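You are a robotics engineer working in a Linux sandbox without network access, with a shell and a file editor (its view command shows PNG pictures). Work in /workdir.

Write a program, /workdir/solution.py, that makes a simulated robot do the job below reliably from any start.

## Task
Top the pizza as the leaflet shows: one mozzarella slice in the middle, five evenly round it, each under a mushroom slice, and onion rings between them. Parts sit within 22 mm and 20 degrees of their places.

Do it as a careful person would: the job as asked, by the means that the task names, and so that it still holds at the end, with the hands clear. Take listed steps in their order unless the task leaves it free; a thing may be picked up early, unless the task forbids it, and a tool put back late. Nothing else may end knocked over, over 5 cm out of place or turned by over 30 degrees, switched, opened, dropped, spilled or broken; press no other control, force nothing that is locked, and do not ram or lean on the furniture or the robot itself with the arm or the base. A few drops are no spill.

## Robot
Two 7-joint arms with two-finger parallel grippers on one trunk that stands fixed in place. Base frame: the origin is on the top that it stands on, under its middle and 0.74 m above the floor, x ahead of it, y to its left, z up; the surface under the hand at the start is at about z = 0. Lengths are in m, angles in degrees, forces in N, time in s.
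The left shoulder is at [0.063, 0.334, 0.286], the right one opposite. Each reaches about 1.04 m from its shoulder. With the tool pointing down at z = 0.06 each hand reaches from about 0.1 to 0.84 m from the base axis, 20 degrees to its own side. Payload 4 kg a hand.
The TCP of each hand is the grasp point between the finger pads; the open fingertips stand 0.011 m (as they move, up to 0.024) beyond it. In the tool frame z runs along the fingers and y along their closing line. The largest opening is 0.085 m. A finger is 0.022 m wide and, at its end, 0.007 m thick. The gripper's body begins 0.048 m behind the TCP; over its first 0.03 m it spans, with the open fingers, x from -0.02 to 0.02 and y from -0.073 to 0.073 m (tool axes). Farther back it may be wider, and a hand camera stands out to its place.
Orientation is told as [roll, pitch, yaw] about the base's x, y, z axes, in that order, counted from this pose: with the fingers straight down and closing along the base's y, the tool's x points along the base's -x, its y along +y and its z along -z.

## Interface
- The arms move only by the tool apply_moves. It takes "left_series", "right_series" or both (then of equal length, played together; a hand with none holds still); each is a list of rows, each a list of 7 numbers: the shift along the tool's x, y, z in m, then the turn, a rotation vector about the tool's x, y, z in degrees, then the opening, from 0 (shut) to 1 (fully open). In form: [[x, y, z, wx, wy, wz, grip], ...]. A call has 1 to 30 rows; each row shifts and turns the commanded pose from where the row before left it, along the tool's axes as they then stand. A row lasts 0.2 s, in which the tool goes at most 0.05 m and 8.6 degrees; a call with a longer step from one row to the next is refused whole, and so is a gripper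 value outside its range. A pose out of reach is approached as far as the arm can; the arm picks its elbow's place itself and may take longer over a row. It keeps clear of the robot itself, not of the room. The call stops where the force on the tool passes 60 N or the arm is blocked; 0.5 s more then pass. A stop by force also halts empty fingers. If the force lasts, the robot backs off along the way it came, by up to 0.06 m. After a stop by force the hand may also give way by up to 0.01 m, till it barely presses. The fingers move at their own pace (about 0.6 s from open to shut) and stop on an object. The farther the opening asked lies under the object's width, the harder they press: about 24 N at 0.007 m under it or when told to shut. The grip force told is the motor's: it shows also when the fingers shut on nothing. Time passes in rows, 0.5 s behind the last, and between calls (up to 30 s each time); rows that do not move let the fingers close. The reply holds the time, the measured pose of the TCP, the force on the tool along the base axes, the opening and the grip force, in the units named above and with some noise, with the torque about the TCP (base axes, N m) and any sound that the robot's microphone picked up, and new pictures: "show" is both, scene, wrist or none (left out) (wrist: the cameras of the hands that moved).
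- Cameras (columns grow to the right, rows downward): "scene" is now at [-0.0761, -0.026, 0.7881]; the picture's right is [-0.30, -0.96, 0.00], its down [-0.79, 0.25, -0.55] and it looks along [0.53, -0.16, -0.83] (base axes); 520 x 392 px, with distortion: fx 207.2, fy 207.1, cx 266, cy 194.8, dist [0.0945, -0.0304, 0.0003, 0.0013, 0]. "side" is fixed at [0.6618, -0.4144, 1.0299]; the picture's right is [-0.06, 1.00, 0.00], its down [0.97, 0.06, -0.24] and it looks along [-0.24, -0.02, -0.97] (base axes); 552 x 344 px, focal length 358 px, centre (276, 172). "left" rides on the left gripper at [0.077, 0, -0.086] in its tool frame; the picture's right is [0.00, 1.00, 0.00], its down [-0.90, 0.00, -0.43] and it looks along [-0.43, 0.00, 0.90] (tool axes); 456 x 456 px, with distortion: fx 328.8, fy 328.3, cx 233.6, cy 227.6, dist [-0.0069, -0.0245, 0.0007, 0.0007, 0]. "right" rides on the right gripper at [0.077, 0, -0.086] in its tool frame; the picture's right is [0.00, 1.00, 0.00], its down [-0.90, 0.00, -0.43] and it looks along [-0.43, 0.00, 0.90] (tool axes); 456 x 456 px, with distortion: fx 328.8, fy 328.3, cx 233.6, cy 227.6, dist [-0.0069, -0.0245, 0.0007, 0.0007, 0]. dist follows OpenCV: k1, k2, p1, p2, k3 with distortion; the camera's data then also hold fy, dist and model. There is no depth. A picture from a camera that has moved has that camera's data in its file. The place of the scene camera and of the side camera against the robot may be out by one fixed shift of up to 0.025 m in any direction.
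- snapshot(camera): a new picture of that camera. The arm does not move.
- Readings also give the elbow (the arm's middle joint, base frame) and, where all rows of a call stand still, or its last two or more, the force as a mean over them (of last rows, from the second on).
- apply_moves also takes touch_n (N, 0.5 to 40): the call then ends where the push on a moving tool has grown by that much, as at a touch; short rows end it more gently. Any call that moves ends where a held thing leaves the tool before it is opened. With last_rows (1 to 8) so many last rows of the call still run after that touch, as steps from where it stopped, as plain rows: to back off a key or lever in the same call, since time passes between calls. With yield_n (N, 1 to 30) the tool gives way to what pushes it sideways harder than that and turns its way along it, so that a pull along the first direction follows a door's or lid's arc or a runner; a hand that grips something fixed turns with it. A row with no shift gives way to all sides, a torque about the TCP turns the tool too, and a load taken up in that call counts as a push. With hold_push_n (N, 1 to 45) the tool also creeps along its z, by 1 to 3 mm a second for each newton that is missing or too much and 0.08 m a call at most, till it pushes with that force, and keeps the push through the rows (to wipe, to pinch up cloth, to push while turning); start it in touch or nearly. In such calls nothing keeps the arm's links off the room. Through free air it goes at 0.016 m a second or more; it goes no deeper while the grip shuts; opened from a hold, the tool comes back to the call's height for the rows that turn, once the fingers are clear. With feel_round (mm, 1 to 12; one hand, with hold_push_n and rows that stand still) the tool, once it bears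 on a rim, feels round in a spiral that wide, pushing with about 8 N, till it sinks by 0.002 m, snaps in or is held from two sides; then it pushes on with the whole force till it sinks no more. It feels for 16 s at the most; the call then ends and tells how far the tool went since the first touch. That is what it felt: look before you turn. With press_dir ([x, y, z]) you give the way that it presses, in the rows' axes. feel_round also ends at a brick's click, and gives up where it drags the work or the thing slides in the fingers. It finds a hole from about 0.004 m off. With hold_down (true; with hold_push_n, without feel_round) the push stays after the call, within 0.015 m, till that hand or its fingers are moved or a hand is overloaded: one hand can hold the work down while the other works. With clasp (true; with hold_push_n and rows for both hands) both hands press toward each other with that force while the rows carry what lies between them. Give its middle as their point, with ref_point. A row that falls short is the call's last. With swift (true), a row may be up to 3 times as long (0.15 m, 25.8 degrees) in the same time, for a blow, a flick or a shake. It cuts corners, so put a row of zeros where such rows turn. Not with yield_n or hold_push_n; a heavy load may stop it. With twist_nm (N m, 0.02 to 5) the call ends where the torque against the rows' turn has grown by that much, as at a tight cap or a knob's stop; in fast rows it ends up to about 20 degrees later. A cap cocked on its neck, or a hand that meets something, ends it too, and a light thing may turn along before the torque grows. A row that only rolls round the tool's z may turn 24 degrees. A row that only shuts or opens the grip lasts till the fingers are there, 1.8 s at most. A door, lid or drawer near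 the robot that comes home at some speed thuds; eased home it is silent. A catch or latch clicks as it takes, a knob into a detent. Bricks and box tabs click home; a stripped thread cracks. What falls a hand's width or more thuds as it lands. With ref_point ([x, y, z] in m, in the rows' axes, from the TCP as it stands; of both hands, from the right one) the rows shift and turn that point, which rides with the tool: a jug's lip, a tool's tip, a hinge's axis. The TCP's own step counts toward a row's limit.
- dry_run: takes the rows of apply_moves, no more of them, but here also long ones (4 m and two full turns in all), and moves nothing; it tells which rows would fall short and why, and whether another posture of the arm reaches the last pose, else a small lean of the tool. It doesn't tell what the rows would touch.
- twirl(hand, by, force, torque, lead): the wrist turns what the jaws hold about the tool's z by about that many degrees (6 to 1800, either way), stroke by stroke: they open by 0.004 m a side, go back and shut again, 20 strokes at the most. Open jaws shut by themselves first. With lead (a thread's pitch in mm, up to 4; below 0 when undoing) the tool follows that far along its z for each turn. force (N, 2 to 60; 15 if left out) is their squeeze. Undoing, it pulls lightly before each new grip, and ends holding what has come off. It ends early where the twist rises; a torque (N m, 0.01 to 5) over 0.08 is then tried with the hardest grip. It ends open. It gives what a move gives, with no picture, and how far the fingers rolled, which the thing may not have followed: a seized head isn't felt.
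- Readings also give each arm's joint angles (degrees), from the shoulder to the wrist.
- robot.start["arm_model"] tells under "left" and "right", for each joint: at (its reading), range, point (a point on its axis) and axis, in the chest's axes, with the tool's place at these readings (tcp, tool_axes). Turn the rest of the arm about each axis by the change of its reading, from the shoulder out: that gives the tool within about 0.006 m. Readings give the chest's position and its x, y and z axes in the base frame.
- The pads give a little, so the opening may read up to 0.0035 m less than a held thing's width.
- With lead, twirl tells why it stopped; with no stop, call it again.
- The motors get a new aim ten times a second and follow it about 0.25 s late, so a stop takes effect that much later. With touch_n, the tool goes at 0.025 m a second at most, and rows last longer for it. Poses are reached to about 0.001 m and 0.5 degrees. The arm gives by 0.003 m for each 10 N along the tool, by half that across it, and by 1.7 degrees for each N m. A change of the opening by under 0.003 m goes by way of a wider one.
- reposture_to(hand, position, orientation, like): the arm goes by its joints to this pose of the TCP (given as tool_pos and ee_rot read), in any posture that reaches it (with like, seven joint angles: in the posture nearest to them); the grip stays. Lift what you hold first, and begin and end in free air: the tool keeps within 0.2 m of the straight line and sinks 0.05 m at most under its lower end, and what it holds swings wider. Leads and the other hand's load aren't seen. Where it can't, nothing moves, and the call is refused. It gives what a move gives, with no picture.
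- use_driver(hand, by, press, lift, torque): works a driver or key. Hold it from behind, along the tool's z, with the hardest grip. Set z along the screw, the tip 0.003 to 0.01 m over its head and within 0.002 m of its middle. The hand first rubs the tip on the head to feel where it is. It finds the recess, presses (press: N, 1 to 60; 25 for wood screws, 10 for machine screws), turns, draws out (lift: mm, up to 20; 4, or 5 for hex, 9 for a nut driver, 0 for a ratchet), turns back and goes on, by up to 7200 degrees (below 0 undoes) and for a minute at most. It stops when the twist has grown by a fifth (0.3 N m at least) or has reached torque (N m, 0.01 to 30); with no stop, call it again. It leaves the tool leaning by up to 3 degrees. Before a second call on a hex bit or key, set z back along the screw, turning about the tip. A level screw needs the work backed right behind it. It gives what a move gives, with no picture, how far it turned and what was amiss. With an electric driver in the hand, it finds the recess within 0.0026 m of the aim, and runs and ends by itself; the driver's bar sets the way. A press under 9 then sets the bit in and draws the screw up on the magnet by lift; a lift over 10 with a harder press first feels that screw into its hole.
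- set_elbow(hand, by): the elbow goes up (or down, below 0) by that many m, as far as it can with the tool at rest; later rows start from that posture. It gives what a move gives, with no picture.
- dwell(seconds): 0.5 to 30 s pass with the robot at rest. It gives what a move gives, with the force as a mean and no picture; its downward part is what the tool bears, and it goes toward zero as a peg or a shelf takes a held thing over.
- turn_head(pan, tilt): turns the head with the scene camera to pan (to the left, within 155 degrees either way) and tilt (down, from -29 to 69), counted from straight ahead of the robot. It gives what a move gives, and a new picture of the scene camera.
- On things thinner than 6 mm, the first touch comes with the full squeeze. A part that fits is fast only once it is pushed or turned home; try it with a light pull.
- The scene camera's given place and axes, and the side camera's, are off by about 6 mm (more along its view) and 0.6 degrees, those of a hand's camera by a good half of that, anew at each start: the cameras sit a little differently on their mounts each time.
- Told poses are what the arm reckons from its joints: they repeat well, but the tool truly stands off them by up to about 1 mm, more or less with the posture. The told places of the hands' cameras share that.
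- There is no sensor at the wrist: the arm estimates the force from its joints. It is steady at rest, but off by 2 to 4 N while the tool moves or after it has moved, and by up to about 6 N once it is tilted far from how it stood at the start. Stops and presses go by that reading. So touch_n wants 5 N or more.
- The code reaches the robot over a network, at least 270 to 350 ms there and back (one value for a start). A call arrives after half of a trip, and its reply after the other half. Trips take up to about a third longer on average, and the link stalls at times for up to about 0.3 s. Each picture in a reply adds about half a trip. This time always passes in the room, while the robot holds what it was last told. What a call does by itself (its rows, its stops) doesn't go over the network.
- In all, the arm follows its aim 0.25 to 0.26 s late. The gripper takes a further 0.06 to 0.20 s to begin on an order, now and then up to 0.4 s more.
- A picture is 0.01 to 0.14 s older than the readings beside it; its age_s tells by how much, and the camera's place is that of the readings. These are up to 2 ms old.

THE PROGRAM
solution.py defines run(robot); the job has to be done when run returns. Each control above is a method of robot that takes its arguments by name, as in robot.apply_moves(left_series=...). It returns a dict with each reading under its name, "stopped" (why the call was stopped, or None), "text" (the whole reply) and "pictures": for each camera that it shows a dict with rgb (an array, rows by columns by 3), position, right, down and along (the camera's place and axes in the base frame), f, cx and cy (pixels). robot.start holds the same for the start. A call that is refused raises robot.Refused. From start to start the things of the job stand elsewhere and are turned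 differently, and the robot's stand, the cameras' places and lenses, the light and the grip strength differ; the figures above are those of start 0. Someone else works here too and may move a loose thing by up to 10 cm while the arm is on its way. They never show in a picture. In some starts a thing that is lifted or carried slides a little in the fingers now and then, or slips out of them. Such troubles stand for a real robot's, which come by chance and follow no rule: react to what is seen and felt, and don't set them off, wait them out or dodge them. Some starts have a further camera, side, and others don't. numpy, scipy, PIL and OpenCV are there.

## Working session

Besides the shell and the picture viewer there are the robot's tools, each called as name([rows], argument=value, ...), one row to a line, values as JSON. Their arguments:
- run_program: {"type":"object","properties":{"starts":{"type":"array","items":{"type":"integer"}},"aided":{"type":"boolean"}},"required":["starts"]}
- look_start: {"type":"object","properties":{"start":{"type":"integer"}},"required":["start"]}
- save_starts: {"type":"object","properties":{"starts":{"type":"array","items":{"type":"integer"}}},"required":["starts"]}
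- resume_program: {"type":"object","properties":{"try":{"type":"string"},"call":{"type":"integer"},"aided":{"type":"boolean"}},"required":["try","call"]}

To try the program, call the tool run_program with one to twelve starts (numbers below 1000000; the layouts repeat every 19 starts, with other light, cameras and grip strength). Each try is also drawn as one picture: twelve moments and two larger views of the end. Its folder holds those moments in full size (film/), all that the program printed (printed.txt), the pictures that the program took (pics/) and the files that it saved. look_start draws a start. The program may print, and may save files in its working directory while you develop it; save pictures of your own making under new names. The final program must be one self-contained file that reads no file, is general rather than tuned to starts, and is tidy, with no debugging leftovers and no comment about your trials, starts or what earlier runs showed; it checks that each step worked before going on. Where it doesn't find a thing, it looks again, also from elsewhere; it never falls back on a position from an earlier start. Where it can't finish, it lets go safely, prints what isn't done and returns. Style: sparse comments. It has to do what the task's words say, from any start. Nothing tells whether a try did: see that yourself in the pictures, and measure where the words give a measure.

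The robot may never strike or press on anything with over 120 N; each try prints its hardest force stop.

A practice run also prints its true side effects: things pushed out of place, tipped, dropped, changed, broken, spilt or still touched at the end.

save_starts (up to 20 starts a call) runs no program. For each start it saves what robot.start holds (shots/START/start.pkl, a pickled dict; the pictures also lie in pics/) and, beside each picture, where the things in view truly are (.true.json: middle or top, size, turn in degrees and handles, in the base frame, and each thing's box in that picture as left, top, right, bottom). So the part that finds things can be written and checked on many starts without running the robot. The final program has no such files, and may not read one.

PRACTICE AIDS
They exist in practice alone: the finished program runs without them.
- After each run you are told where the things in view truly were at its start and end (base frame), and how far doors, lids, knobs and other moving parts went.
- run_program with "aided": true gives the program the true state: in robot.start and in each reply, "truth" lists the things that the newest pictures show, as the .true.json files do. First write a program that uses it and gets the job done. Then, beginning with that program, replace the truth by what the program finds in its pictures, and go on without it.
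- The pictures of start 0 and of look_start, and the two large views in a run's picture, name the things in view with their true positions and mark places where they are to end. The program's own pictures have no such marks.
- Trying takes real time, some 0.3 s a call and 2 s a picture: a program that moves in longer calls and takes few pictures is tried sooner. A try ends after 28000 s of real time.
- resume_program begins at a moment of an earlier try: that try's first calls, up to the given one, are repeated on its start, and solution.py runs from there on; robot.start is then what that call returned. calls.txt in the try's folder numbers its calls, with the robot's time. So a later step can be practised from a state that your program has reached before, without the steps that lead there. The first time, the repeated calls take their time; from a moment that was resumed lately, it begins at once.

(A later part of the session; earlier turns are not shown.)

```bash
cd /workdir && cat build.sh && wc -l src/*.py && cat src/a_head.py src/c_hand.py
```

```text
#!/bin/bash
cd /workdir
CORE="src/a_head.py src/b_see.py src/c_hand.py src/d_job.py"
if [ "$1" = final ]; then cat $CORE | grep -v '# DEV' > solution.py
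else cat $CORE src/dev.py ${1:+src/x_$1.py} > solution.py; fi
python3 -m py_compile solution.py && wc -l solution.py
   55 src/a_head.py
  380 src/b_see.py
  246 src/c_hand.py
  718 src/d_job.py
   28 src/dev.py
   16 src/x_angles.py
   56 src/x_drops.py
   39 src/x_grips.py
   25 src/x_inject.py
   36 src/x_light.py
   37 src/x_probe.py
   32 src/x_shift.py
 1668 total
"""Top the pizza as its leaflet shows: mozzarella, then mushrooms, then onion rings."""
from collections import Counter
from dataclasses import dataclass, replace

import cv2
import numpy as np
from scipy.ndimage import map_coordinates
from scipy.optimize import least_squares, linear_sum_assignment, minimize
from scipy.spatial.transform import Rotation

UP = np.array([0.0, 0.0, 1.0])
TOOL_DOWN = np.diag([-1.0, 1.0, -1.0])

# Sizes of the things, in m.
BOARD_Z, SAUCE_Z, CRUST_Z, RIM_Z = 0.012, 0.010, 0.016, 0.009
SAUCE_R, CRUST_R, PAN_R = 0.122, 0.130, 0.150
PAN_PROFILE = np.array([(SAUCE_R, SAUCE_Z), (CRUST_R - 0.003, CRUST_Z), (CRUST_R + 0.005, CRUST_Z),
                        (CRUST_R + 0.010, RIM_Z), (PAN_R + 0.001, RIM_Z), (PAN_R + 0.002, 0)])
STACK_R, RING_R = 0.075, 0.096
LEAFLET_W, LEAFLET_H, LEAFLET_SLOPE = 0.42, 0.297, 60.0


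def unit(degrees):
    a = np.radians(degrees)
    return np.stack([np.cos(a), np.sin(a), 0 * a], -1)


def bearing(v):
    return float(np.degrees(np.arctan2(v[1], v[0])))


def wrap(degrees):
    return (degrees + 180) % 360 - 180


def turn(vector):
    return Rotation.from_rotvec(vector, degrees=True).as_matrix()


def turn_vector(matrix):
    return Rotation.from_matrix(matrix).as_rotvec(degrees=True)


def apart(a, b):
    return float(np.hypot(a[0] - b[0], a[1] - b[1]))


def spread(points, centre):
    return np.linalg.norm(points[:, :2] - centre[:2], axis=1)


def at_height(p, z):
    return np.array([p[0], p[1], z])


# ---------------------------------------------------------------- arms

FULL_OPENING = 0.085
PAD_HALF, PAD_THICK = 0.011, 0.007
HAND_BALLS = np.array([(0.077, 0, -0.095, 0.040), (0.060, 0, -0.170, 0.050), (0, 0, -0.150, 0.048),
                       (0, 0.050, -0.068, 0.026), (0, -0.050, -0.068, 0.026),
                       (0, 0.034, 0, 0.016), (0, -0.034, 0, 0.016), (0, 0, -0.230, 0.048)])


def tip_length(opening):
    """How far the fingertips stand beyond the TCP; they swing forward as they close."""
    return np.sqrt(0.05715 ** 2 - (opening / 2 - 0.005) ** 2) - 0.0325


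def fingertips(position, axes, opening):
    corners = [(x, side * (opening / 2 + y), tip_length(opening))
               for side in (-1, 1) for y in (0, PAD_THICK) for x in (-PAD_HALF, 0, PAD_HALF)]
    return position + np.array(corners) @ axes.T


def lean_and_yaw(axes):
    """Splits a tool orientation into its lean (a level rotation vector) and its yaw."""
    across = np.cross(-UP, axes[:, 2])
    lean = across / max(np.linalg.norm(across), 1e-9) * np.degrees(np.arccos(np.clip(-axes[2, 2], -1, 1)))
    return lean, bearing(-(turn(-lean) @ axes)[:, 0])


@dataclass(eq=False)
class Pose:
    position: np.ndarray
    axes: np.ndarray
    twist: float      # the wrist's winding: 0 with the camera on the side away from the shoulder

    def raised(self, by, way=UP):
        return Pose(self.position + way * by, self.axes, self.twist)


class Hand:
    def __init__(self, robot, side):
        self.robot, self.side = robot, side
        model = robot.start["arm_model"][side]
        points = np.array(model["point"])
        self.shoulder = points[1] + robot.start["chest position"]
        self.upper = np.linalg.norm(points[3] - points[1])
        self.fore = np.linalg.norm(points[5] - points[3])
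        self.length = np.linalg.norm(model["tcp"] - points[5])
        self.winding = -np.sign(np.array(model["axis"][6]) @ np.array(model["tool_axes"])[:, 2])
        self.mount = np.zeros(6)
        self.calibrated = False
        self.calibrations = 0
        self.rest = None
        self.read(robot.start)
        self.opening = FULL_OPENING

    def read(self, reply):
        self.reply = reply
        position = np.array(reply[self.side + "_tool_pos"], float)
        axes = Rotation.from_euler("xyz", reply[self.side + "_ee_rot"], degrees=True).as_matrix() @ TOOL_DOWN
        self.pose = self.wound(position, axes, self.winding * reply[self.side + "_joint angles"][6])
        self.width = reply[self.side + "_width"]
        self.squeeze = reply[self.side + "_gripper_force"]
        self.elbow = np.array(reply[self.side + "_elbow"], float)

    def wound(self, position, axes, near=0.0):
        twist = lean_and_yaw(axes)[1] - bearing(position - self.shoulder) - 180
        return Pose(position, axes, near + wrap(twist - near))

    def upright(self, position, twist):
        yaw = bearing(position - self.shoulder) + 180 + twist
        return Pose(position, turn(UP * yaw) @ TOOL_DOWN, twist)

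    def easy(self, wrists, outward):
        """Whether the elbow keeps off its stops and the upper arm leans outward, away from its dead point."""
        line = wrists - self.shoulder
        span = np.linalg.norm(line, axis=-1)
        spread = np.arccos(np.clip((self.upper ** 2 + span ** 2 - self.fore ** 2) / (2 * self.upper * span), -1, 1))
        return (span > 0.254) & (span < 0.712) & (np.degrees(np.arctan2(line[..., 2], line @ outward) + spread) < 82)

    def in_reach(self, pose, pivot):
        """Leans a pose about the pivot by the least that makes it easy for the arm; None if no lean does."""
        wrist, azimuth = pose.position - self.length * pose.axes[:, 2], bearing(pivot - self.shoulder)
        if self.easy(wrist, unit(azimuth)):
            return pose, 0.0
        leans = np.arange(-40, 40.1, 0.25)
        turns = Rotation.from_rotvec(np.outer(leans, unit(azimuth + 90)), degrees=True)
        good = leans[self.easy(pivot + turns.apply(wrist - pivot), unit(azimuth))]
        if not len(good):
            return None, 90.0
        lean = good[np.abs(good).argmin()]
        rotation = turn(unit(azimuth + 90) * lean)
        return self.wound(pivot + rotation @ (pose.position - pivot), rotation @ pose.axes, pose.twist), abs(lean)

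    def eased(self, pose):
        return self.in_reach(pose, pose.position)[0] or pose

    def span(self, pose):
        return np.linalg.norm(pose.position - self.length * pose.axes[:, 2] - self.shoulder)

    def balls(self, pose, swivels=(0.0,)):
        """The hand and arm as spheres (x, y, z, radius), the elbow up or swung by the given angles."""
        out = [np.c_[pose.position + HAND_BALLS[:, :3] @ pose.axes.T, HAND_BALLS[:, 3]]]
        wrist = pose.position - self.length * pose.axes[:, 2]
        span = np.linalg.norm(wrist - self.shoulder)
        line = (wrist - self.shoulder) / span
        along = (self.upper ** 2 - self.fore ** 2 + span ** 2) / (2 * span)
        high = (UP - line * line[2]) / np.sqrt(1 - line[2] ** 2)
        for cos, sin, _ in unit(np.array(swivels)):
            elbow = self.shoulder + line * along + np.sqrt(max(self.upper ** 2 - along ** 2, 0)) * (
                high * cos + np.cross(line, high) * sin)
            out.append(np.c_[np.linspace(wrist, elbow, 5), np.full(5, 0.05)])
            out.append(np.c_[np.linspace(elbow, self.shoulder, 6)[1:-1], np.full(4, 0.05)])
        return np.vstack(out)

    def between(self, start, end, share):
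        """A pose on the way, which bends round the shoulder; the wrist never winds past its stop."""
        def mixed(measure):
            return (1 - share) * measure(start) + share * measure(end)

        point = mixed(lambda p: p.position)
        radius = max(apart(point, self.shoulder), min(0.3, *(apart(p.position, self.shoulder) for p in (start, end))))
        azimuth = mixed(lambda p: bearing(p.position - self.shoulder))
        pose = self.upright(at_height(self.shoulder + radius * unit(azimuth), point[2]), mixed(lambda p: p.twist))
        pose.axes = turn(mixed(lambda p: lean_and_yaw(p.axes)[0])) @ pose.axes
        return self.eased(pose)

    def path(self, start, *stops, pace=0.04):
        """Poses a row apart through the stops, gentle at each leg's ends."""
        poses = []
        for end in stops:
            marks = np.linspace(0, 1, 13)
            trial = [start] + [self.between(start, end, s) for s in marks[1:-1]] + [end]
            rows = np.cumsum([0] + [1e-6 + max(np.linalg.norm(b.position - a.position) / pace,
                                               np.linalg.norm(turn_vector(a.axes.T @ b.axes)) / 7.2)
                                    for a, b in zip(trial, trial[1:])])
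            steps = np.r_[0.5, np.ones(int(rows[-1])), 0.5]
            shares = np.interp(np.cumsum(steps)[:-1] / steps.sum() * rows[-1], rows, marks)
            poses += [self.between(start, end, s) for s in shares] + [end]
            start = end
        return poses

    def row(self, start, end):
        shift, spin = start.axes.T @ (end.position - start.position), turn_vector(start.axes.T @ end.axes)
        return [*map(float, np.r_[shift, spin]), self.opening / FULL_OPENING]

    def can_follow(self, poses):
        picked = poses[::-1][::1 + len(poses) // 30][::-1]
        try:
            reply = self.robot.dry_run(**{self.side + "_series": list(map(self.row, [self.pose] + picked, picked))})
        except self.robot.Refused:
            return True
        LOG("dry run:", reply["text"][-130:])  # DEV
        return "fall short" not in reply["text"]

    def go(self, *stops, pace=0.04, opening=None, look=False, **options):
        """Moves through the stops and tells whether it arrived."""
        if opening is not None and abs(opening - self.opening) > 0.004:
            self.opening = opening
        poses = self.path(self.pose, *stops, pace=pace)
        poses += poses[-1:] * look
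        while poses:
            last, rows = self.pose, []
            while poses and len(rows) < 30:
                shift, spin = poses[0].position - last.position, turn_vector(last.axes.T @ poses[0].axes)
                share = 1 / np.ceil(max(np.linalg.norm(shift) / 0.049, np.linalg.norm(spin) / 8.5, 1))
                step = poses.pop(0) if share == 1 else Pose(last.position + share * shift, last.axes @ turn(share * spin), 0)
                rows.append(self.row(last, step))
                last = step
            extra = {"show": "wrist"} if look and not poses else {}
            self.read(self.robot.apply_moves(**{self.side + "_series": rows}, **extra, **options))
            miss = np.linalg.norm(self.pose.position - last.position), np.linalg.norm(turn_vector(self.pose.axes.T @ last.axes))
            LOG(self.side, "at", (last.position * 1000).round(), "tw %.0f" % last.twist, "miss", ((self.pose.position - last.position) * 1000).round(1), "%.1f" % miss[1], "q", np.round(self.reply[self.side + "_joint angles"]).astype(int), "sw %.0f" % self.swivel(), "t", self.reply["clock"], self.reply["stopped"] or "")  # DEV
            if self.reply["stopped"] or miss[0] > 0.008 or miss[1] > 3:
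                LOG("FAILED MOVE", (self.reply["stopped"] or "")[:70], "%.1f mm %.1f deg" % (1000 * miss[0], miss[1]), self.reply[self.side + "_force"])  # DEV
                return False
        return True

    def lower(self, *stops):
        """Goes down gently through the stops and tells by how much a touch ended it short."""
        if self.go(*stops, pace=0.003, touch_n=8):
            return 0.0
        return float(np.linalg.norm(self.pose.position - stops[-1].position))

    def set_fingers(self, opening):
        self.opening = opening
        self.read(self.robot.apply_moves(**{self.side + "_series": [[0.0] * 6 + [opening / FULL_OPENING]]}))
        if abs(self.width - opening) > 0.0015 and (self.squeeze < 2 or self.width < opening):
            self.read(self.robot.dwell(seconds=0.7))

    def holds(self, kind):
        return self.squeeze > 1.5 and self.opening + 0.0008 < self.width < 2 * kind.radius + 0.004

    def view(self):
        picture = self.reply["pictures"].pop(self.side, None) or self.robot.snapshot(camera=self.side)["pictures"][self.side]
        KEEP(self, picture)  # DEV
        return View(picture, self.pose.axes, self.mount)

    def swivel(self):
        """The angle by which the elbow is swung aside from its highest place."""
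        line = self.pose.position - self.length * self.pose.axes[:, 2] - self.shoulder
        out, high = np.cross(line, self.elbow - self.shoulder), np.cross(line, UP)
        return np.degrees(np.arccos(np.clip(out @ high / np.linalg.norm(out) / np.linalg.norm(high), -1, 1)))

    def lift_elbow(self):
        if self.swivel() > 10:
            self.read(self.robot.set_elbow(hand=self.side, by=0.3))
            LOG("elbow", np.round(self.reply[self.side + "_joint angles"]).astype(int), "sw %.0f" % self.swivel(), self.reply["clock"])  # DEV

    def calibrate(self, views, parts):
        """Finds the camera's true mount from level parts of known height, seen in several views."""
        for first in (True, False):
            matches = [[sight(view, part, 0.02) for view in views] for part in parts]
            if first:
                matches = [[fit(match, [view], free=True) for match, view in zip(row, views)] for row in matches]
            sightings = [{i: onto_level(views[i], match.top, part.top[2]) for i, match in enumerate(row) if match.score > 0.85}
                         for part, row in zip(parts, matches)]
            mount = self.best_mount(views, [seen for seen in sightings if len(seen) > 1])
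            if mount is None:
                break
            self.mount, self.calibrated = mount, not first
            for view in views:
                view.position, view.axes = view.pose(mount)

    @staticmethod
    def best_mount(views, sightings):
        """The mount with which the sightings of each part, {view number: top}, fall together; None if unsure."""
        rays = [(k, i, (top - views[i].position) @ views[i].axes, top[2])
                for k, seen in enumerate(sightings) for i, top in seen.items()]
        if len(rays) < 6 or len({ray[1] for ray in rays}) < 3:
            return None

        def misfit(q):
            poses = [view.pose(np.r_[q[:3] / 1000, q[3:6]]) for view in views]
            out = [q[:3] / 4, q[3:6] / 0.4]
            for k, i, ray, z in rays:
                position, way = poses[i][0], poses[i][1] @ ray
                hit = position + way * (z - position[2]) / way[2]
                out.append((hit[:2] * 1000 - q[6 + 2 * k:8 + 2 * k]) / 0.4)
            return np.concatenate(out)

        start = np.r_[np.zeros(6), np.ravel([np.mean(list(seen.values()), 0)[:2] * 1000 for seen in sightings])]
        result = least_squares(misfit, start, loss="soft_l1", f_scale=2.0)
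        LOG("calibration", result.x[:6].round(2), len(rays), "rms %.2f" % (0.4 * np.sqrt(np.mean(result.fun[6:] ** 2))))  # DEV
        sound = np.median(np.abs(result.fun[6:])) < 2 and np.abs(result.x[:3]).max() < 18
        return np.r_[result.x[:3] / 1000, result.x[3:6]] if sound else None
```

```bash
cd /workdir && cat src/d_job.py
```

```text
# ---------------------------------------------------------------- the job

SURE = 0.68           # least score of a part that counts as seen
LOOK_FROM = 0.23      # TCP's distance from what it surveys
CLOSE_VIEW = 0.09     # half the side of what a close look covers


class Stuck(Exception):
    pass


@dataclass(eq=False)
class Slot:
    step: int
    kind: Kind
    radius: float
    angle: float      # from the far side of the pizza, as the leaflet's reader sees it
    yaw: float
    support: float


SLOTS = ([Slot(1, CHEESE, 0, 0, -90, SAUCE_Z)]
         + [Slot(2, CHEESE, STACK_R, 72 * i, -90, SAUCE_Z) for i in range(5)]
         + [Slot(3, MUSHROOM, STACK_R, 72 * i, 72 * i - 90, SAUCE_Z + CHEESE.thick) for i in range(5)]
         + [Slot(4, ONION, RING_R, 72 * i + 36, 72 * i + 126, SAUCE_Z) for i in range(5)])
NEEDED = Counter(slot.kind for slot in SLOTS)


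@dataclass(eq=False)
class Plan:
    cost: float
    hand: Hand
    part: Part
    slot: Slot
    angle: float      # of the grip, in the part's own axes
    spin: float       # of a ring in its slot
    pick: Pose
    place: Pose


def in_tool(part, pose):
    return part.moved(pose.axes.T, -pose.axes.T @ pose.position)


def in_base(part, pose):
    return part.moved(pose.axes, pose.position)


class Job:
    def __init__(self, robot):
        self.robot = robot
        self.hands = [Hand(robot, "left"), Hand(robot, "right")]
        self.hand = None
        self.pizza = self.leaflet = None
        self.phase = 0.0
        self.scene_error = np.zeros(3)
        self.boards = {}
        self.parts = []
        self.plan = self.held = None
        self.sides = []       # from where the hands' cameras have looked
        self.vacated = []
        self.misgrips = []
        self.tries = Counter()

    # ------------------------------------------------------------ the room

    def room(self, hand, pose, other=None):
        """The arm's least distance from the leaflet, the wall behind it, the head's mast and the other arm."""
        balls = hand.balls(pose, (0, -18, 18))
        centres, radii = balls[:, :3], balls[:, 3]
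        local = (centres - self.leaflet.foot) @ turn(UP * self.leaflet.facing)
        cos, sin, _ = unit(LEAFLET_SLOPE)
        outside = np.c_[local[:, 2] * cos - local[:, 0] * sin, np.abs(local[:, 1]) - LEAFLET_W / 2]
        leaflet = np.maximum(np.linalg.norm(np.maximum(outside, 0), axis=1), local[:, 2] - LEAFLET_H * sin)
        wall = 0.22 - local[:, 0]
        mast = np.hypot(centres[:, 0] + 0.07 * centres[:, 2], centres[:, 1]) - 0.035
        gap = (np.minimum(np.minimum(leaflet, wall), mast) - radii).min()
        if other is not None:
            gap = min(gap, (np.linalg.norm(centres[:, None] - other[:, :3], axis=2) - radii[:, None] - other[:, 3]).min())
        return float(gap)

    def room_along(self, hand, poses):
        idle = self.hands[hand is self.hands[0]]
        other = idle.balls(idle.rest)
        return min(self.room(hand, pose, other) for pose in poses[::-2])

    def choose_rest(self, hand):
        """A place to wait, far from the work and reached without touching anything."""
        work = np.array([self.pizza, *self.boards.values()])
        choices = []
        for azimuth in range(-100, 101, 5):
            for radius, z in ((0.30, 0.26), (0.38, 0.26), (0.45, 0.42)):
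                pose = hand.eased(hand.upright(at_height(hand.shoulder + radius * unit(azimuth), z), 0.0))
                choices.append((min(spread(work, pose.position).min(), 0.42) + z / 10 - abs(azimuth) / 4000, pose))
        choices = [pose for _, pose in sorted(choices, key=lambda c: -c[0])]
        for margin in (0.035, 0.015):
            for pose in choices:
                if min(self.room(hand, hand.eased(hand.upright(pose.position, t))) for t in range(-180, 180, 45)) < margin:
                    continue
                way = hand.path(hand.pose, hand.eased(hand.upright(pose.position, hand.pose.twist)), pace=0.08)
                if min(self.room(hand, p) for p in way) > min(margin, self.room(hand, hand.pose) - 0.005):
                    return pose
        raise Stuck("no room for the %s arm" % hand.side)

    def park(self, hand):
        for _ in range(2):
            above = hand.eased(hand.pose.raised(max(0.0, 0.2 - hand.pose.position[2])))
            arrived = hand.go(above, hand.eased(hand.upright(hand.rest.position, hand.pose.twist)), hand.rest, pace=0.048)
            hand.lift_elbow()
            if arrived:
                return

    def use(self, hand):
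        if self.hand is not None and self.hand is not hand:
            self.park(self.hand)
        self.hand = hand

    def route(self, hand, start, goal):
        """The lowest clear way of an empty hand to the goal: its least room and its stops."""
        best = None
        for z, detour in ((0.09, False), (0.18, False), (0.18, True), (0.26, True)):
            ends = [hand.eased(pose.raised(max(0.0, z - pose.position[2]))) for pose in (start, goal)]
            stops = [ends[0]] * int(start.position[2] < z)
            if detour:
                middle = (ends[0].position + ends[1].position) / 2 - 0.08 * unit(self.leaflet.facing)
                stops.append(hand.eased(hand.upright(at_height(middle, z), goal.twist)))
            stops += [ends[1]] * int(goal.position[2] < z) + [goal]
            gap = self.room_along(hand, hand.path(start, *stops, pace=0.06))
            if best is None or gap > best[0] + 0.003:
                best = gap, stops
            if gap > min(0.02, self.room_along(hand, [start]) - 0.003, self.room_along(hand, [goal]) - 0.003):
                break
        return best

    def travel(self, hand, goal, opening):
        """Takes an empty hand to the goal, with a picture there, and tells whether it arrived."""
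        self.use(hand)
        gap, stops = self.route(hand, hand.pose, goal)
        return (gap > 0 and hand.can_follow(hand.path(hand.pose, *stops))
                and hand.go(*stops, pace=0.048, opening=opening, look=True))

    # ------------------------------------------------------------ what lies where

    def on_pizza(self, part):
        return apart(part.top, self.pizza) < PAN_R

    def on_leaflet(self, part):
        local = (part.top - self.leaflet.foot) @ turn(UP * self.leaflet.facing)
        return local[0] > 0.02 and abs(local[1]) < LEAFLET_W / 2

    def covered(self, part):
        return any(other.covers(part) for other in self.parts)

    def usual_height(self, part):
        if not self.on_pizza(part):
            return BOARD_Z + part.kind.thick
        stacked = part.kind is not CHEESE and any(apart(other.top, part.top) < 0.022 for other in self.known(CHEESE))
        return SAUCE_Z + CHEESE.thick * stacked + part.kind.thick

    def known(self, kind):
        return [part for part in self.parts if part.kind is kind]

    def target(self, slot, spin=0.0):
        top = self.pizza + slot.radius * unit(self.phase + slot.angle)
        return Part(slot.kind, at_height(top, slot.support + slot.kind.thick), turn(UP * (self.phase + slot.yaw + spin)))

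    def filling(self, slot):
        """The part that sits in a slot; one that merely fell there has to lie closer than one that was set."""
        goal, leeway = self.target(slot), 8 + 4 * min(self.tries[slot], 2)
        for part in self.known(slot.kind):
            if (apart(part.top, goal.top) < leeway / 1000 and abs(part.top[2] - goal.top[2]) < 0.005 and part.tilt < leeway
                    and (slot.kind is not MUSHROOM or abs(wrap(part.yaw - goal.yaw)) < leeway)):
                return part
        return None

    def empty_slots(self):
        return [slot for slot in SLOTS if self.pizza is None or self.filling(slot) is None]

    def loose(self):
        placed = [self.filling(slot) for slot in SLOTS]
        return [part for part in self.parts if part not in placed]

    # ------------------------------------------------------------ looking

    def scene_views(self):
        yield View(self.robot.start["pictures"]["scene"])
        for pan in (0, -40, 40, -80, 80):
            yield View(self.robot.turn_head(pan=pan, tilt=58)["pictures"]["scene"])

    def find_workplace(self):
        for view in self.scene_views():
            pizza, share = find_pizza(view, [0.3, 0], 0.7, 0.004)
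            if share > 0.45:
                leaflet, likeness = find_leaflet(view, pizza)
                if likeness > 0.05:
                    self.pizza, self.leaflet, self.phase = pizza, leaflet, leaflet.facing
                    self.find_boards(view)
                    return
        raise Stuck("the pizza and its leaflet were not found")

    def find_boards(self, view):
        """Rough places of the slices of cheese and of the green board."""
        step = 0.003
        points = grid(self.pizza, 0.018, 0.55, step)
        before_wall = (points - self.leaflet.foot) @ unit(self.leaflet.facing) < 0.15
        score = correlate(slopes(view, view.light, points, 0.08), CHEESE.edges, step) * before_wall
        spots = np.array([points[cell] for cell in peaks(score, max(0.15, 0.7 * score.max()), 0.04 / step, 8)])
        if len(spots):
            near = np.linalg.norm(spots[:, None] - spots, axis=2) < 0.21
            self.boards[CHEESE] = spots[near[near.sum(1).argmax()]].mean(0)
        red, inside = view.sample(view.red, points)
        green = cv2.morphologyEx(((red < -0.04) & inside).astype(np.uint8), cv2.MORPH_OPEN, np.ones((3, 3)))
        count, labels, stats, _ = cv2.connectedComponentsWithStats(green)
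        if count > 1:
            self.boards[MUSHROOM] = self.boards[ONION] = points[labels == 1 + stats[1:, cv2.CC_STAT_AREA].argmax()].mean(0)

    def lookouts(self, spot, distance, hands, avoid):
        """Poses whose camera has the spot in the middle of its free view, the handiest first."""
        found = []
        for hand in hands:
            now = hand.pose.twist if hand is self.hand else 0.0
            for twist in {float(np.clip(now, -130, 130)), *range(-120, 121, 40)}:
                pose, lean = hand.in_reach(hand.upright(spot + UP * distance, twist), spot)
                if pose is None or apart(pose.position, hand.shoulder) < 0.2:
                    continue
                gap = self.room_along(hand, [pose])
                alike = sum(max(0, 1 - abs(wrap(bearing(pose.axes[:, 0]) - side)) / 110) for side in avoid)
                if gap > 0.005:
                    found.append((lean / 8 + max(0, hand.span(pose) - 0.62) * 30 + abs(twist - now) / 150 + 6 * alike
                                  + 2.5 * (hand is not self.hand) + max(0, 0.035 - gap) * 100, hand, pose))
        return [choice[1:] for choice in sorted(found, key=lambda choice: choice[0])]

    def look_at(self, spot, distance, hands=None, unlike=0):
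        """A view of the spot from above, from another side than so many of the last views."""
        for hand, pose in self.lookouts(at_height(spot, 0.02), distance, hands or self.hands, self.sides[::-1][:unlike])[:4]:
            if self.travel(hand, pose, max(hand.opening, 0.07)):
                self.sides.append(bearing(pose.axes[:, 0]))
                return hand.view()
        return None

    def note(self, view, centre, half, kinds=KINDS):
        """Brings the list of parts up to date with a view and returns those that it fails to show."""
        missed = []
        for kind in kinds:
            steady = [part for part in self.known(kind) if part.measured and still_there(part, [view])]
            found = [fit(replace(part, top=onto_level(view, part.top, self.usual_height(part))), [view])
                     for part in find_parts(view, kind, centre, 0.023, half)]
            seen = []
            for part in sorted(found, key=lambda part: -part.score):
                doubtful = self.covered(part) or any(apart(part.top, better.top) < 1.5 * kind.radius for better in seen)
                if (part.score > (0.8 if doubtful else SURE) and not self.on_leaflet(part)
                        and all(apart(part.top, old.top) > 0.02 for old in steady)):
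                    seen.append(part)
            for part in self.known(kind):
                if any(apart(part.top, new.top) <= 0.02 for new in seen):
                    self.parts.remove(part)
                elif (np.abs(part.top - centre)[:2].max() < half and view.shows(part)
                      and not self.covered(part) and not still_there(part, [view])):
                    missed.append(part)
                    LOG("   MISSED", kind.name, (part.top * 1000).round())  # DEV
            self.parts += seen
            LOG("  ", kind.name, [(*(p.top * 1000).round().astype(int).tolist(), round(p.yaw), round(p.score, 2)) for p in seen])  # DEV
        return missed

    def survey(self, spot, hands=None, unlike=0):
        view = self.look_at(spot, LOOK_FROM + 0.02, hands, unlike)
        if view is None:
            return
        if not self.hand.calibrated:
            if len(self.marks(spot)) < 3:
                self.note(view, spot, 0.17)
            self.calibrate(self.hand, view, self.marks(spot))
        self.note(view, spot, 0.17)

    def marks(self, spot):
        """Parts near a spot whose height is known."""
        loose = self.loose()
        return [part for part in self.parts if apart(part.top, spot) < 0.16 and part.tilt < 1 and not self.covered(part)
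                and (part not in loose if self.on_pizza(part) else abs(part.lowest - BOARD_Z) < 0.001)]

    def calibrate(self, hand, first, parts):
        """Looks at the parts from two more sides, to learn how the hand's camera sits."""
        if len(parts) > 1:
            middle = min((part.top for part in parts), key=lambda top: sum(apart(top, part.top) for part in parts))
            views = [first, self.look_at(middle, 0.11, [hand], 1), self.look_at(middle, 0.15, [hand], 2)]
            if None not in views:
                hand.calibrate(views, parts)

    def settled(self, part, views):
        """A part that lies about level at the height of a known surface is taken to lie on it."""
        most_tilt, most_off = (18, 0.006) if part.kind is CHEESE else (6, 0.003)
        for z in (part.kind.thick, self.usual_height(part)):
            if part.tilt < most_tilt and abs(part.top[2] - z) < most_off:
                level = fit(replace(part, top=at_height(part.top, z), axes=turn(UP * part.yaw)), views)
                if level.score > part.score - 0.04:
                    return level
        return part

    def inspect(self, spot, kind, again=False):
        """Looks at a spot closely from two sides and notes the parts of a kind there, however they lie."""
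        hands = [hand for hand in self.hands if hand.calibrated]
        views = [self.look_at(spot, 0.19 if again else 0.17, hands, unlike) for unlike in (2 * again, 1)]
        if None in views or np.linalg.norm(views[0].position - views[1].position) < 0.05:
            self.survey(spot)
            return
        strays = find_strays(views, kind, spot, CLOSE_VIEW)
< truncated lines 307-436 >
...)
        blocked = self.blocked(pose, part, width)
        cost = lean / 3 + askew ** 2 / 2 + 2500 * blocked if lean < 22 and askew < 7 else np.inf
        return pose.raised(min(blocked, 0.0035), normal), cost

    def setdown(self, hand, held, goal, near=0.0):
        """The pose that leaves a held part (given in the tool's axes) just over its goal."""
        axes = goal.axes @ held.axes.T
        pose, lean = hand.in_reach(hand.wound(goal.top - axes @ held.top, axes, near), goal.top)
        if pose is None:
            return None, lean
        tips = fingertips(pose.position, pose.axes, 2 * goal.kind.radius + 0.006)
        return pose.raised(goal.lowest + 0.0007 - min(in_base(held, pose).lowest, tips[:, 2].min() - 0.001)), lean

    def strain(self, hand, pose, part, angle):
        """What speaks against holding the part in this pose."""
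        body = HAND_BALLS[HAND_BALLS[:, 2] < 0]
        over_table = (pose.position[2] + body[:, :3] @ pose.axes[2] - body[:, 3]).min() - BOARD_Z
        gap, beside = min(self.room_along(hand, [pose]), over_table), self.finger_room(pose, part, part.kind.width(angle))
        if gap < 0.004:
            return np.inf
        return (max(0, 0.035 - gap) * 150 + max(0, 0.012 - beside) * 300 + max(0, 0.004 - beside) * 3000
                + (abs(pose.twist) / 150) ** 2 + (max(0, abs(pose.twist) - 145) / 12) ** 2
                + max(0, hand.span(pose) - 0.62) * 30)

    def picks(self, hand, part):
        """Ways to grip a part, the best first: (cost, angle, pose)."""
        found = []
        for angle in range(0, 360, 15):
            pose, cost = self.grasp(hand, part, angle)
            if cost == np.inf:
                continue
            closing = pose.axes[:, 1]
            toward_board = abs(closing @ unit(self.leaflet.facing + 90)) * (part.lowest < 0.005)
            failed = sum((way @ closing) ** 8 for top, way in self.misgrips if apart(top, part.top) < 0.02)
            cost += self.strain(hand, pose, part, angle) + 25 * abs(closing[2]) + 5 * toward_board + 8 * failed
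            if part.kind is MUSHROOM:
                cost += 5 * (angle % 180 != 90) + 2 * (angle % 45 != 0)
            if cost < np.inf:
                found.append((cost, angle, pose))
        return sorted(found, key=lambda choice: choice[0])

    def plans(self, hand, part, slots):
        picks = self.picks(hand, part)
        if part.kind is ONION:
            ways = [(*pick, spin - pick[1]) for pick in picks[:4] for spin in (0, 15, -15, 180, 195, 165)]
        else:
            ways = [(*pick, 0) for pick in picks]
        for slot in slots:
            for cost, angle, pick, spin in ways:
                place, lean = self.setdown(hand, in_tool(part, pick), self.target(slot, spin))
                if lean < 30:
                    total = (cost + self.strain(hand, place, part, angle) + lean / 5 + (lean / 12) ** 2
                             + abs(place.twist - pick.twist) / 100 + 2.5 * (hand is not self.hand))
                    if total < np.inf:
                        yield Plan(total, hand, part, slot, angle, spin, pick, place)

    def choose(self, parts, slots):
        """The best plan that the arm can follow; pairs that leave nothing awkward for later go first."""
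        plans = [plan for hand in self.hands for part in parts for plan in self.plans(hand, part, slots)]
        table = np.full((len(parts), len(slots)), 100.0)
        for plan in plans:
            cell = parts.index(plan.part), slots.index(plan.slot)
            table[cell] = min(table[cell], plan.cost, 99)
        pairs = set(zip(*linear_sum_assignment(table)))
        plans.sort(key=lambda plan: plan.cost + 3 * ((parts.index(plan.part), slots.index(plan.slot)) not in pairs))
        refused = []
        for plan in plans:
            hand = plan.hand
            if len(refused) > 14 or any(old.hand is hand and old.part is plan.part and old.slot is plan.slot
                                        and abs(old.pick.twist - plan.pick.twist) < 25 for old in refused):
                continue
            stops = self.carry_stops(hand, plan.pick, plan.place, in_tool(plan.part, plan.pick))
            carry = hand.path(plan.pick, *stops, plan.place)
            gap, stops = self.route(hand, hand.pose, plan.pick)
            if min(gap, self.room_along(hand, carry)) > 0.003:
                self.use(hand)
                if hand.can_follow(hand.path(hand.pose, *stops) + carry):
                    return plan
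            refused.append(plan)
        return None

    def next_plan(self, slots):
        """Parts that lie astray go first; those of another step go back to a board."""
        kind, loose = slots[0].kind, self.loose()
        free = [part for part in self.parts if not self.covered(part)]
        spares = [top for top in self.vacated if all(apart(top, part.top) > 0.06 for part in self.parts)]
        for part in filter(self.on_pizza, free):
            if part.kind is not kind and (part in loose and part.measured or any(map(part.covers, loose))):
                plan = self.choose([part], [Slot(0, part.kind, apart(top, self.pizza), bearing(top - self.pizza) - self.phase,
                                                 part.yaw - self.phase, BOARD_Z) for top in spares])
                if plan is not None:
                    return plan
        parts = [part for part in loose if part.kind is kind and part in free]
        strays = [part for part in parts if self.on_pizza(part) or part.tilt > 3 or abs(part.lowest - BOARD_Z) > 0.003]
        return self.choose(strays, slots) or self.choose(parts, slots)

    def carry_stops(self, hand, start, end, held):
        """Carries low, just over the things that lie about."""
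        clear = max([BOARD_Z + CHEESE.thick] + [part.highest for part in self.parts]) + 0.013
        return [hand.eased(pose.raised(max(0.012, clear - in_base(held, pose).lowest))) for pose in (start, end)]

    # ------------------------------------------------------------ handling

    def aim(self, plan, opening):
        """Hovers over the part and corrects the plan by the camera; tells whether the part is there."""
        hand = plan.hand
        for attempt in range(4):
            part = plan.part
            hover = plan.pick.raised(part.kind.thick + 0.009, part.axes[:, 2])
            if not (hand.go(hover, pace=0.02, look=True) if attempt else self.travel(hand, hover, opening)):
                self.misgrips.append((part.top, hover.axes[:, 1]))
                return False
            seen = sight(hand.view(), part, 0.02)
            LOG("   hover", ((seen.top - part.top) * 1000).round(1), "%.1f" % wrap(seen.yaw - part.yaw), "score %.2f" % seen.score)  # DEV
            if seen.score < 0.7:
                return part.measured and seen.score > 0.35 and apart(seen.top, part.top) < 0.004
            plan.part = seen if part.kind is MUSHROOM else replace(seen, axes=part.axes)
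            self.parts[self.parts.index(part)] = plan.part
            plan.pick = self.grasp(hand, plan.part, plan.angle, plan.pick.twist)[0]
            if plan.pick is None or apart(seen.top, part.top) < 0.004:
                return plan.pick is not None
        return False

    def pick(self, plan):
        hand, kind, width = plan.hand, plan.part.kind, plan.part.kind.width(plan.angle)
        opening = width + float(np.clip(self.finger_room(plan.pick, plan.part, width), 0.007, kind.spare))
        if not self.aim(plan, opening):
            print("The %s was not found as expected; looking again." % kind.name)
            return False
        part, normal = plan.part, plan.part.axes[:, 2]
        short = hand.lower(plan.pick.raised(kind.thick + 0.004, normal), plan.pick)
        if short < 0.004:
            if short:
                hand.go(hand.pose.raised(0.001, normal))
            if kind is MUSHROOM:  # fingers that shut straight after opening touch most gently
                hand.set_fingers(opening + 0.007)
            hand.set_fingers(width - kind.pinch)
            LOG("   grip", hand.width, hand.squeeze)  # DEV
            if hand.holds(kind):
                self.parts.remove(part)
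                if not self.on_pizza(part) and abs(part.lowest - BOARD_Z) < 0.001:
                    self.vacated.append(part.top)
                self.plan, self.held = plan, in_tool(part, hand.pose)
                self.held.top[1] = 0.0
                return True
            hand.set_fingers(opening)
        print("The %s could not be gripped; looking again." % kind.name)
        self.misgrips.append((part.top, plan.pick.axes[:, 1]))
        hand.go(plan.pick.raised(kind.thick + 0.009, normal), pace=0.01)
        return False

    def check_grip(self, hand, view):
        """Follows a part that has slid in the fingers."""
        expected = in_base(self.held, hand.pose)
        seen = sight(view, expected, 0.02)
        LOG("   in hand", (hand.pose.axes.T @ (seen.top - expected.top) * 1000).round(1), "%.1f" % wrap(seen.yaw - expected.yaw), "score %.2f" % seen.score)  # DEV
        if seen.score > 0.7:
            self.held = in_tool(seen if seen.kind is MUSHROOM else replace(seen, axes=expected.axes), hand.pose)

    def carry(self, plan):
        """Takes the held part over its slot and returns the pose that sets it down, or None."""
        hand, pose, checked = plan.hand, plan.place, plan.slot not in SLOTS
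        stops = self.carry_stops(hand, hand.pose, pose, self.held)
        for _ in range(4):
            if not hand.go(*stops, pace=0.03, look=True) or not hand.holds(self.held.kind):
                return None
            view = hand.view()
            self.check_grip(hand, view)
            if not checked and not self.pizza_unmoved(view):
                checked = self.refind_pizza(hand)
                if not checked:
                    return None
            pose = self.setdown(hand, self.held, self.target(plan.slot, plan.spin), pose.twist)[0]
            if pose is None or self.room_along(hand, [pose]) < 0.003:
                return None
            stops = self.carry_stops(hand, pose, pose, self.held)[1:]
            if np.linalg.norm(stops[0].position - hand.pose.position) < 0.012:
                return pose
        return None

    def release(self, hand, pose):
        """Sets the held part down and tells whether it was still in the fingers."""
        kind = self.held.kind
        if hand.holds(kind):
            hand.lower(pose.raised(0.010), pose)
        LOG("   set", hand.width, hand.squeeze)  # DEV
        landed, part = hand.holds(kind), in_base(self.held, hand.pose)
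        hand.set_fingers(kind.width(self.plan.angle) + 0.008)
        self.held = None
        if landed:
            self.parts.append(Part(kind, at_height(part.top, self.usual_height(part)), turn(UP * part.yaw)))
        return landed

    def put_back(self):
        hand, origin = self.plan.hand, self.plan.pick
        if hand.holds(self.held.kind):
            hand.go(*self.carry_stops(hand, hand.pose, origin, self.held), pace=0.03)
        there = apart(hand.pose.position, origin.position) < 0.02
        return self.release(hand, origin if there else hand.pose.raised(BOARD_Z - in_base(self.held, hand.pose).lowest))

    def place(self, plan):
        hand, kind = plan.hand, plan.part.kind
        pose = self.carry(plan)
        if pose is None and hand.holds(kind):
            print("The %s could not be taken to its place; putting it back." % kind.name)
            self.misgrips.append((plan.part.top, plan.pick.axes[:, 1]))
        if self.put_back() if pose is None else self.release(hand, pose):
            self.tries[plan.slot] += pose is not None
            return
        print("The %s slipped out of the fingers; looking for it." % kind.name)
        back = plan.pick.position - hand.pose.position
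        self.hunt(kind, hand.pose.position + back * min(1.0, 0.05 / (np.linalg.norm(back) + 1e-6)), lost=1)

    # ------------------------------------------------------------ the whole

    def prepare(self):
        self.find_workplace()
        for hand in self.hands:
            hand.rest = self.choose_rest(hand)
        for hand in self.hands:
            hand.lift_elbow()
            self.park(hand)
        if CHEESE in self.boards:
            self.survey(self.boards[CHEESE])
        rough = self.pizza
        self.check_pizza()
        if apart(rough, self.pizza) < 0.04:
            self.scene_error = self.pizza - rough
            self.leaflet.foot = self.leaflet.foot + self.scene_error
            self.boards = {kind: spot + self.scene_error for kind, spot in self.boards.items()}

    def work(self):
        self.prepare()
        step = looks = picks = failures = 0
        while self.empty_slots():
            if picks >= 3 * len(SLOTS) or failures >= 12:
                raise Stuck("too many tries")
            empty = self.empty_slots()
            slots, kind = [slot for slot in empty if slot.step == empty[0].step], empty[0].kind
            unseen = slots[0].step > step and len(self.known(kind)) < NEEDED[kind]
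            step = max(step, slots[0].step)
            plan = None if unseen else self.next_plan(slots)
            if plan is None:
                self.search(kind, looks)
                looks += 1
            elif not plan.hand.calibrated and plan.hand.calibrations < 4:
                spots = sorted([self.boards.get(kind, plan.part.top), self.pizza], key=lambda s: -min(len(self.marks(s)), 3))
                self.survey(spots[plan.hand.calibrations % 2], [plan.hand])
                plan.hand.calibrations += 1
            else:
                LOG("PLAN", plan.hand.side, plan.part.kind.name, (plan.part.top * 1000).round(), "tilt %.0f" % plan.part.tilt, "angle", plan.angle, "slot", plan.slot.step, plan.slot.angle, "twist %.0f %.0f" % (plan.pick.twist, plan.place.twist), "lean %.1f %.1f" % (np.linalg.norm(lean_and_yaw(plan.pick.axes)[0]), np.linalg.norm(lean_and_yaw(plan.place.axes)[0])), "cost %.1f" % plan.cost)  # DEV
                picks += 1
                if self.pick(plan):
                    looks = failures = 0
                    self.place(plan)
                    self.check_pizza()
                else:
                    failures += 1
                    self.hunt(plan.part.kind, plan.part.top)
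                plan.hand.lift_elbow()

    def finish(self):
        if self.held is not None:
            self.put_back()
        if self.hand is not None:
            self.park(self.hand)
        missing = Counter(slot.kind.name for slot in self.empty_slots())
        for name, count in missing.items():
            print("Not done: %d x %s not in place." % (count, name))
        if not missing:
            print("The pizza is topped.")


def run(robot):
    job = Job(robot)
    try:
        job.work()
    except (Stuck, robot.Refused) as reason:
        print("Stopping:", reason)
    finally:
        FINISH(job)  # DEV
        job.finish()
```

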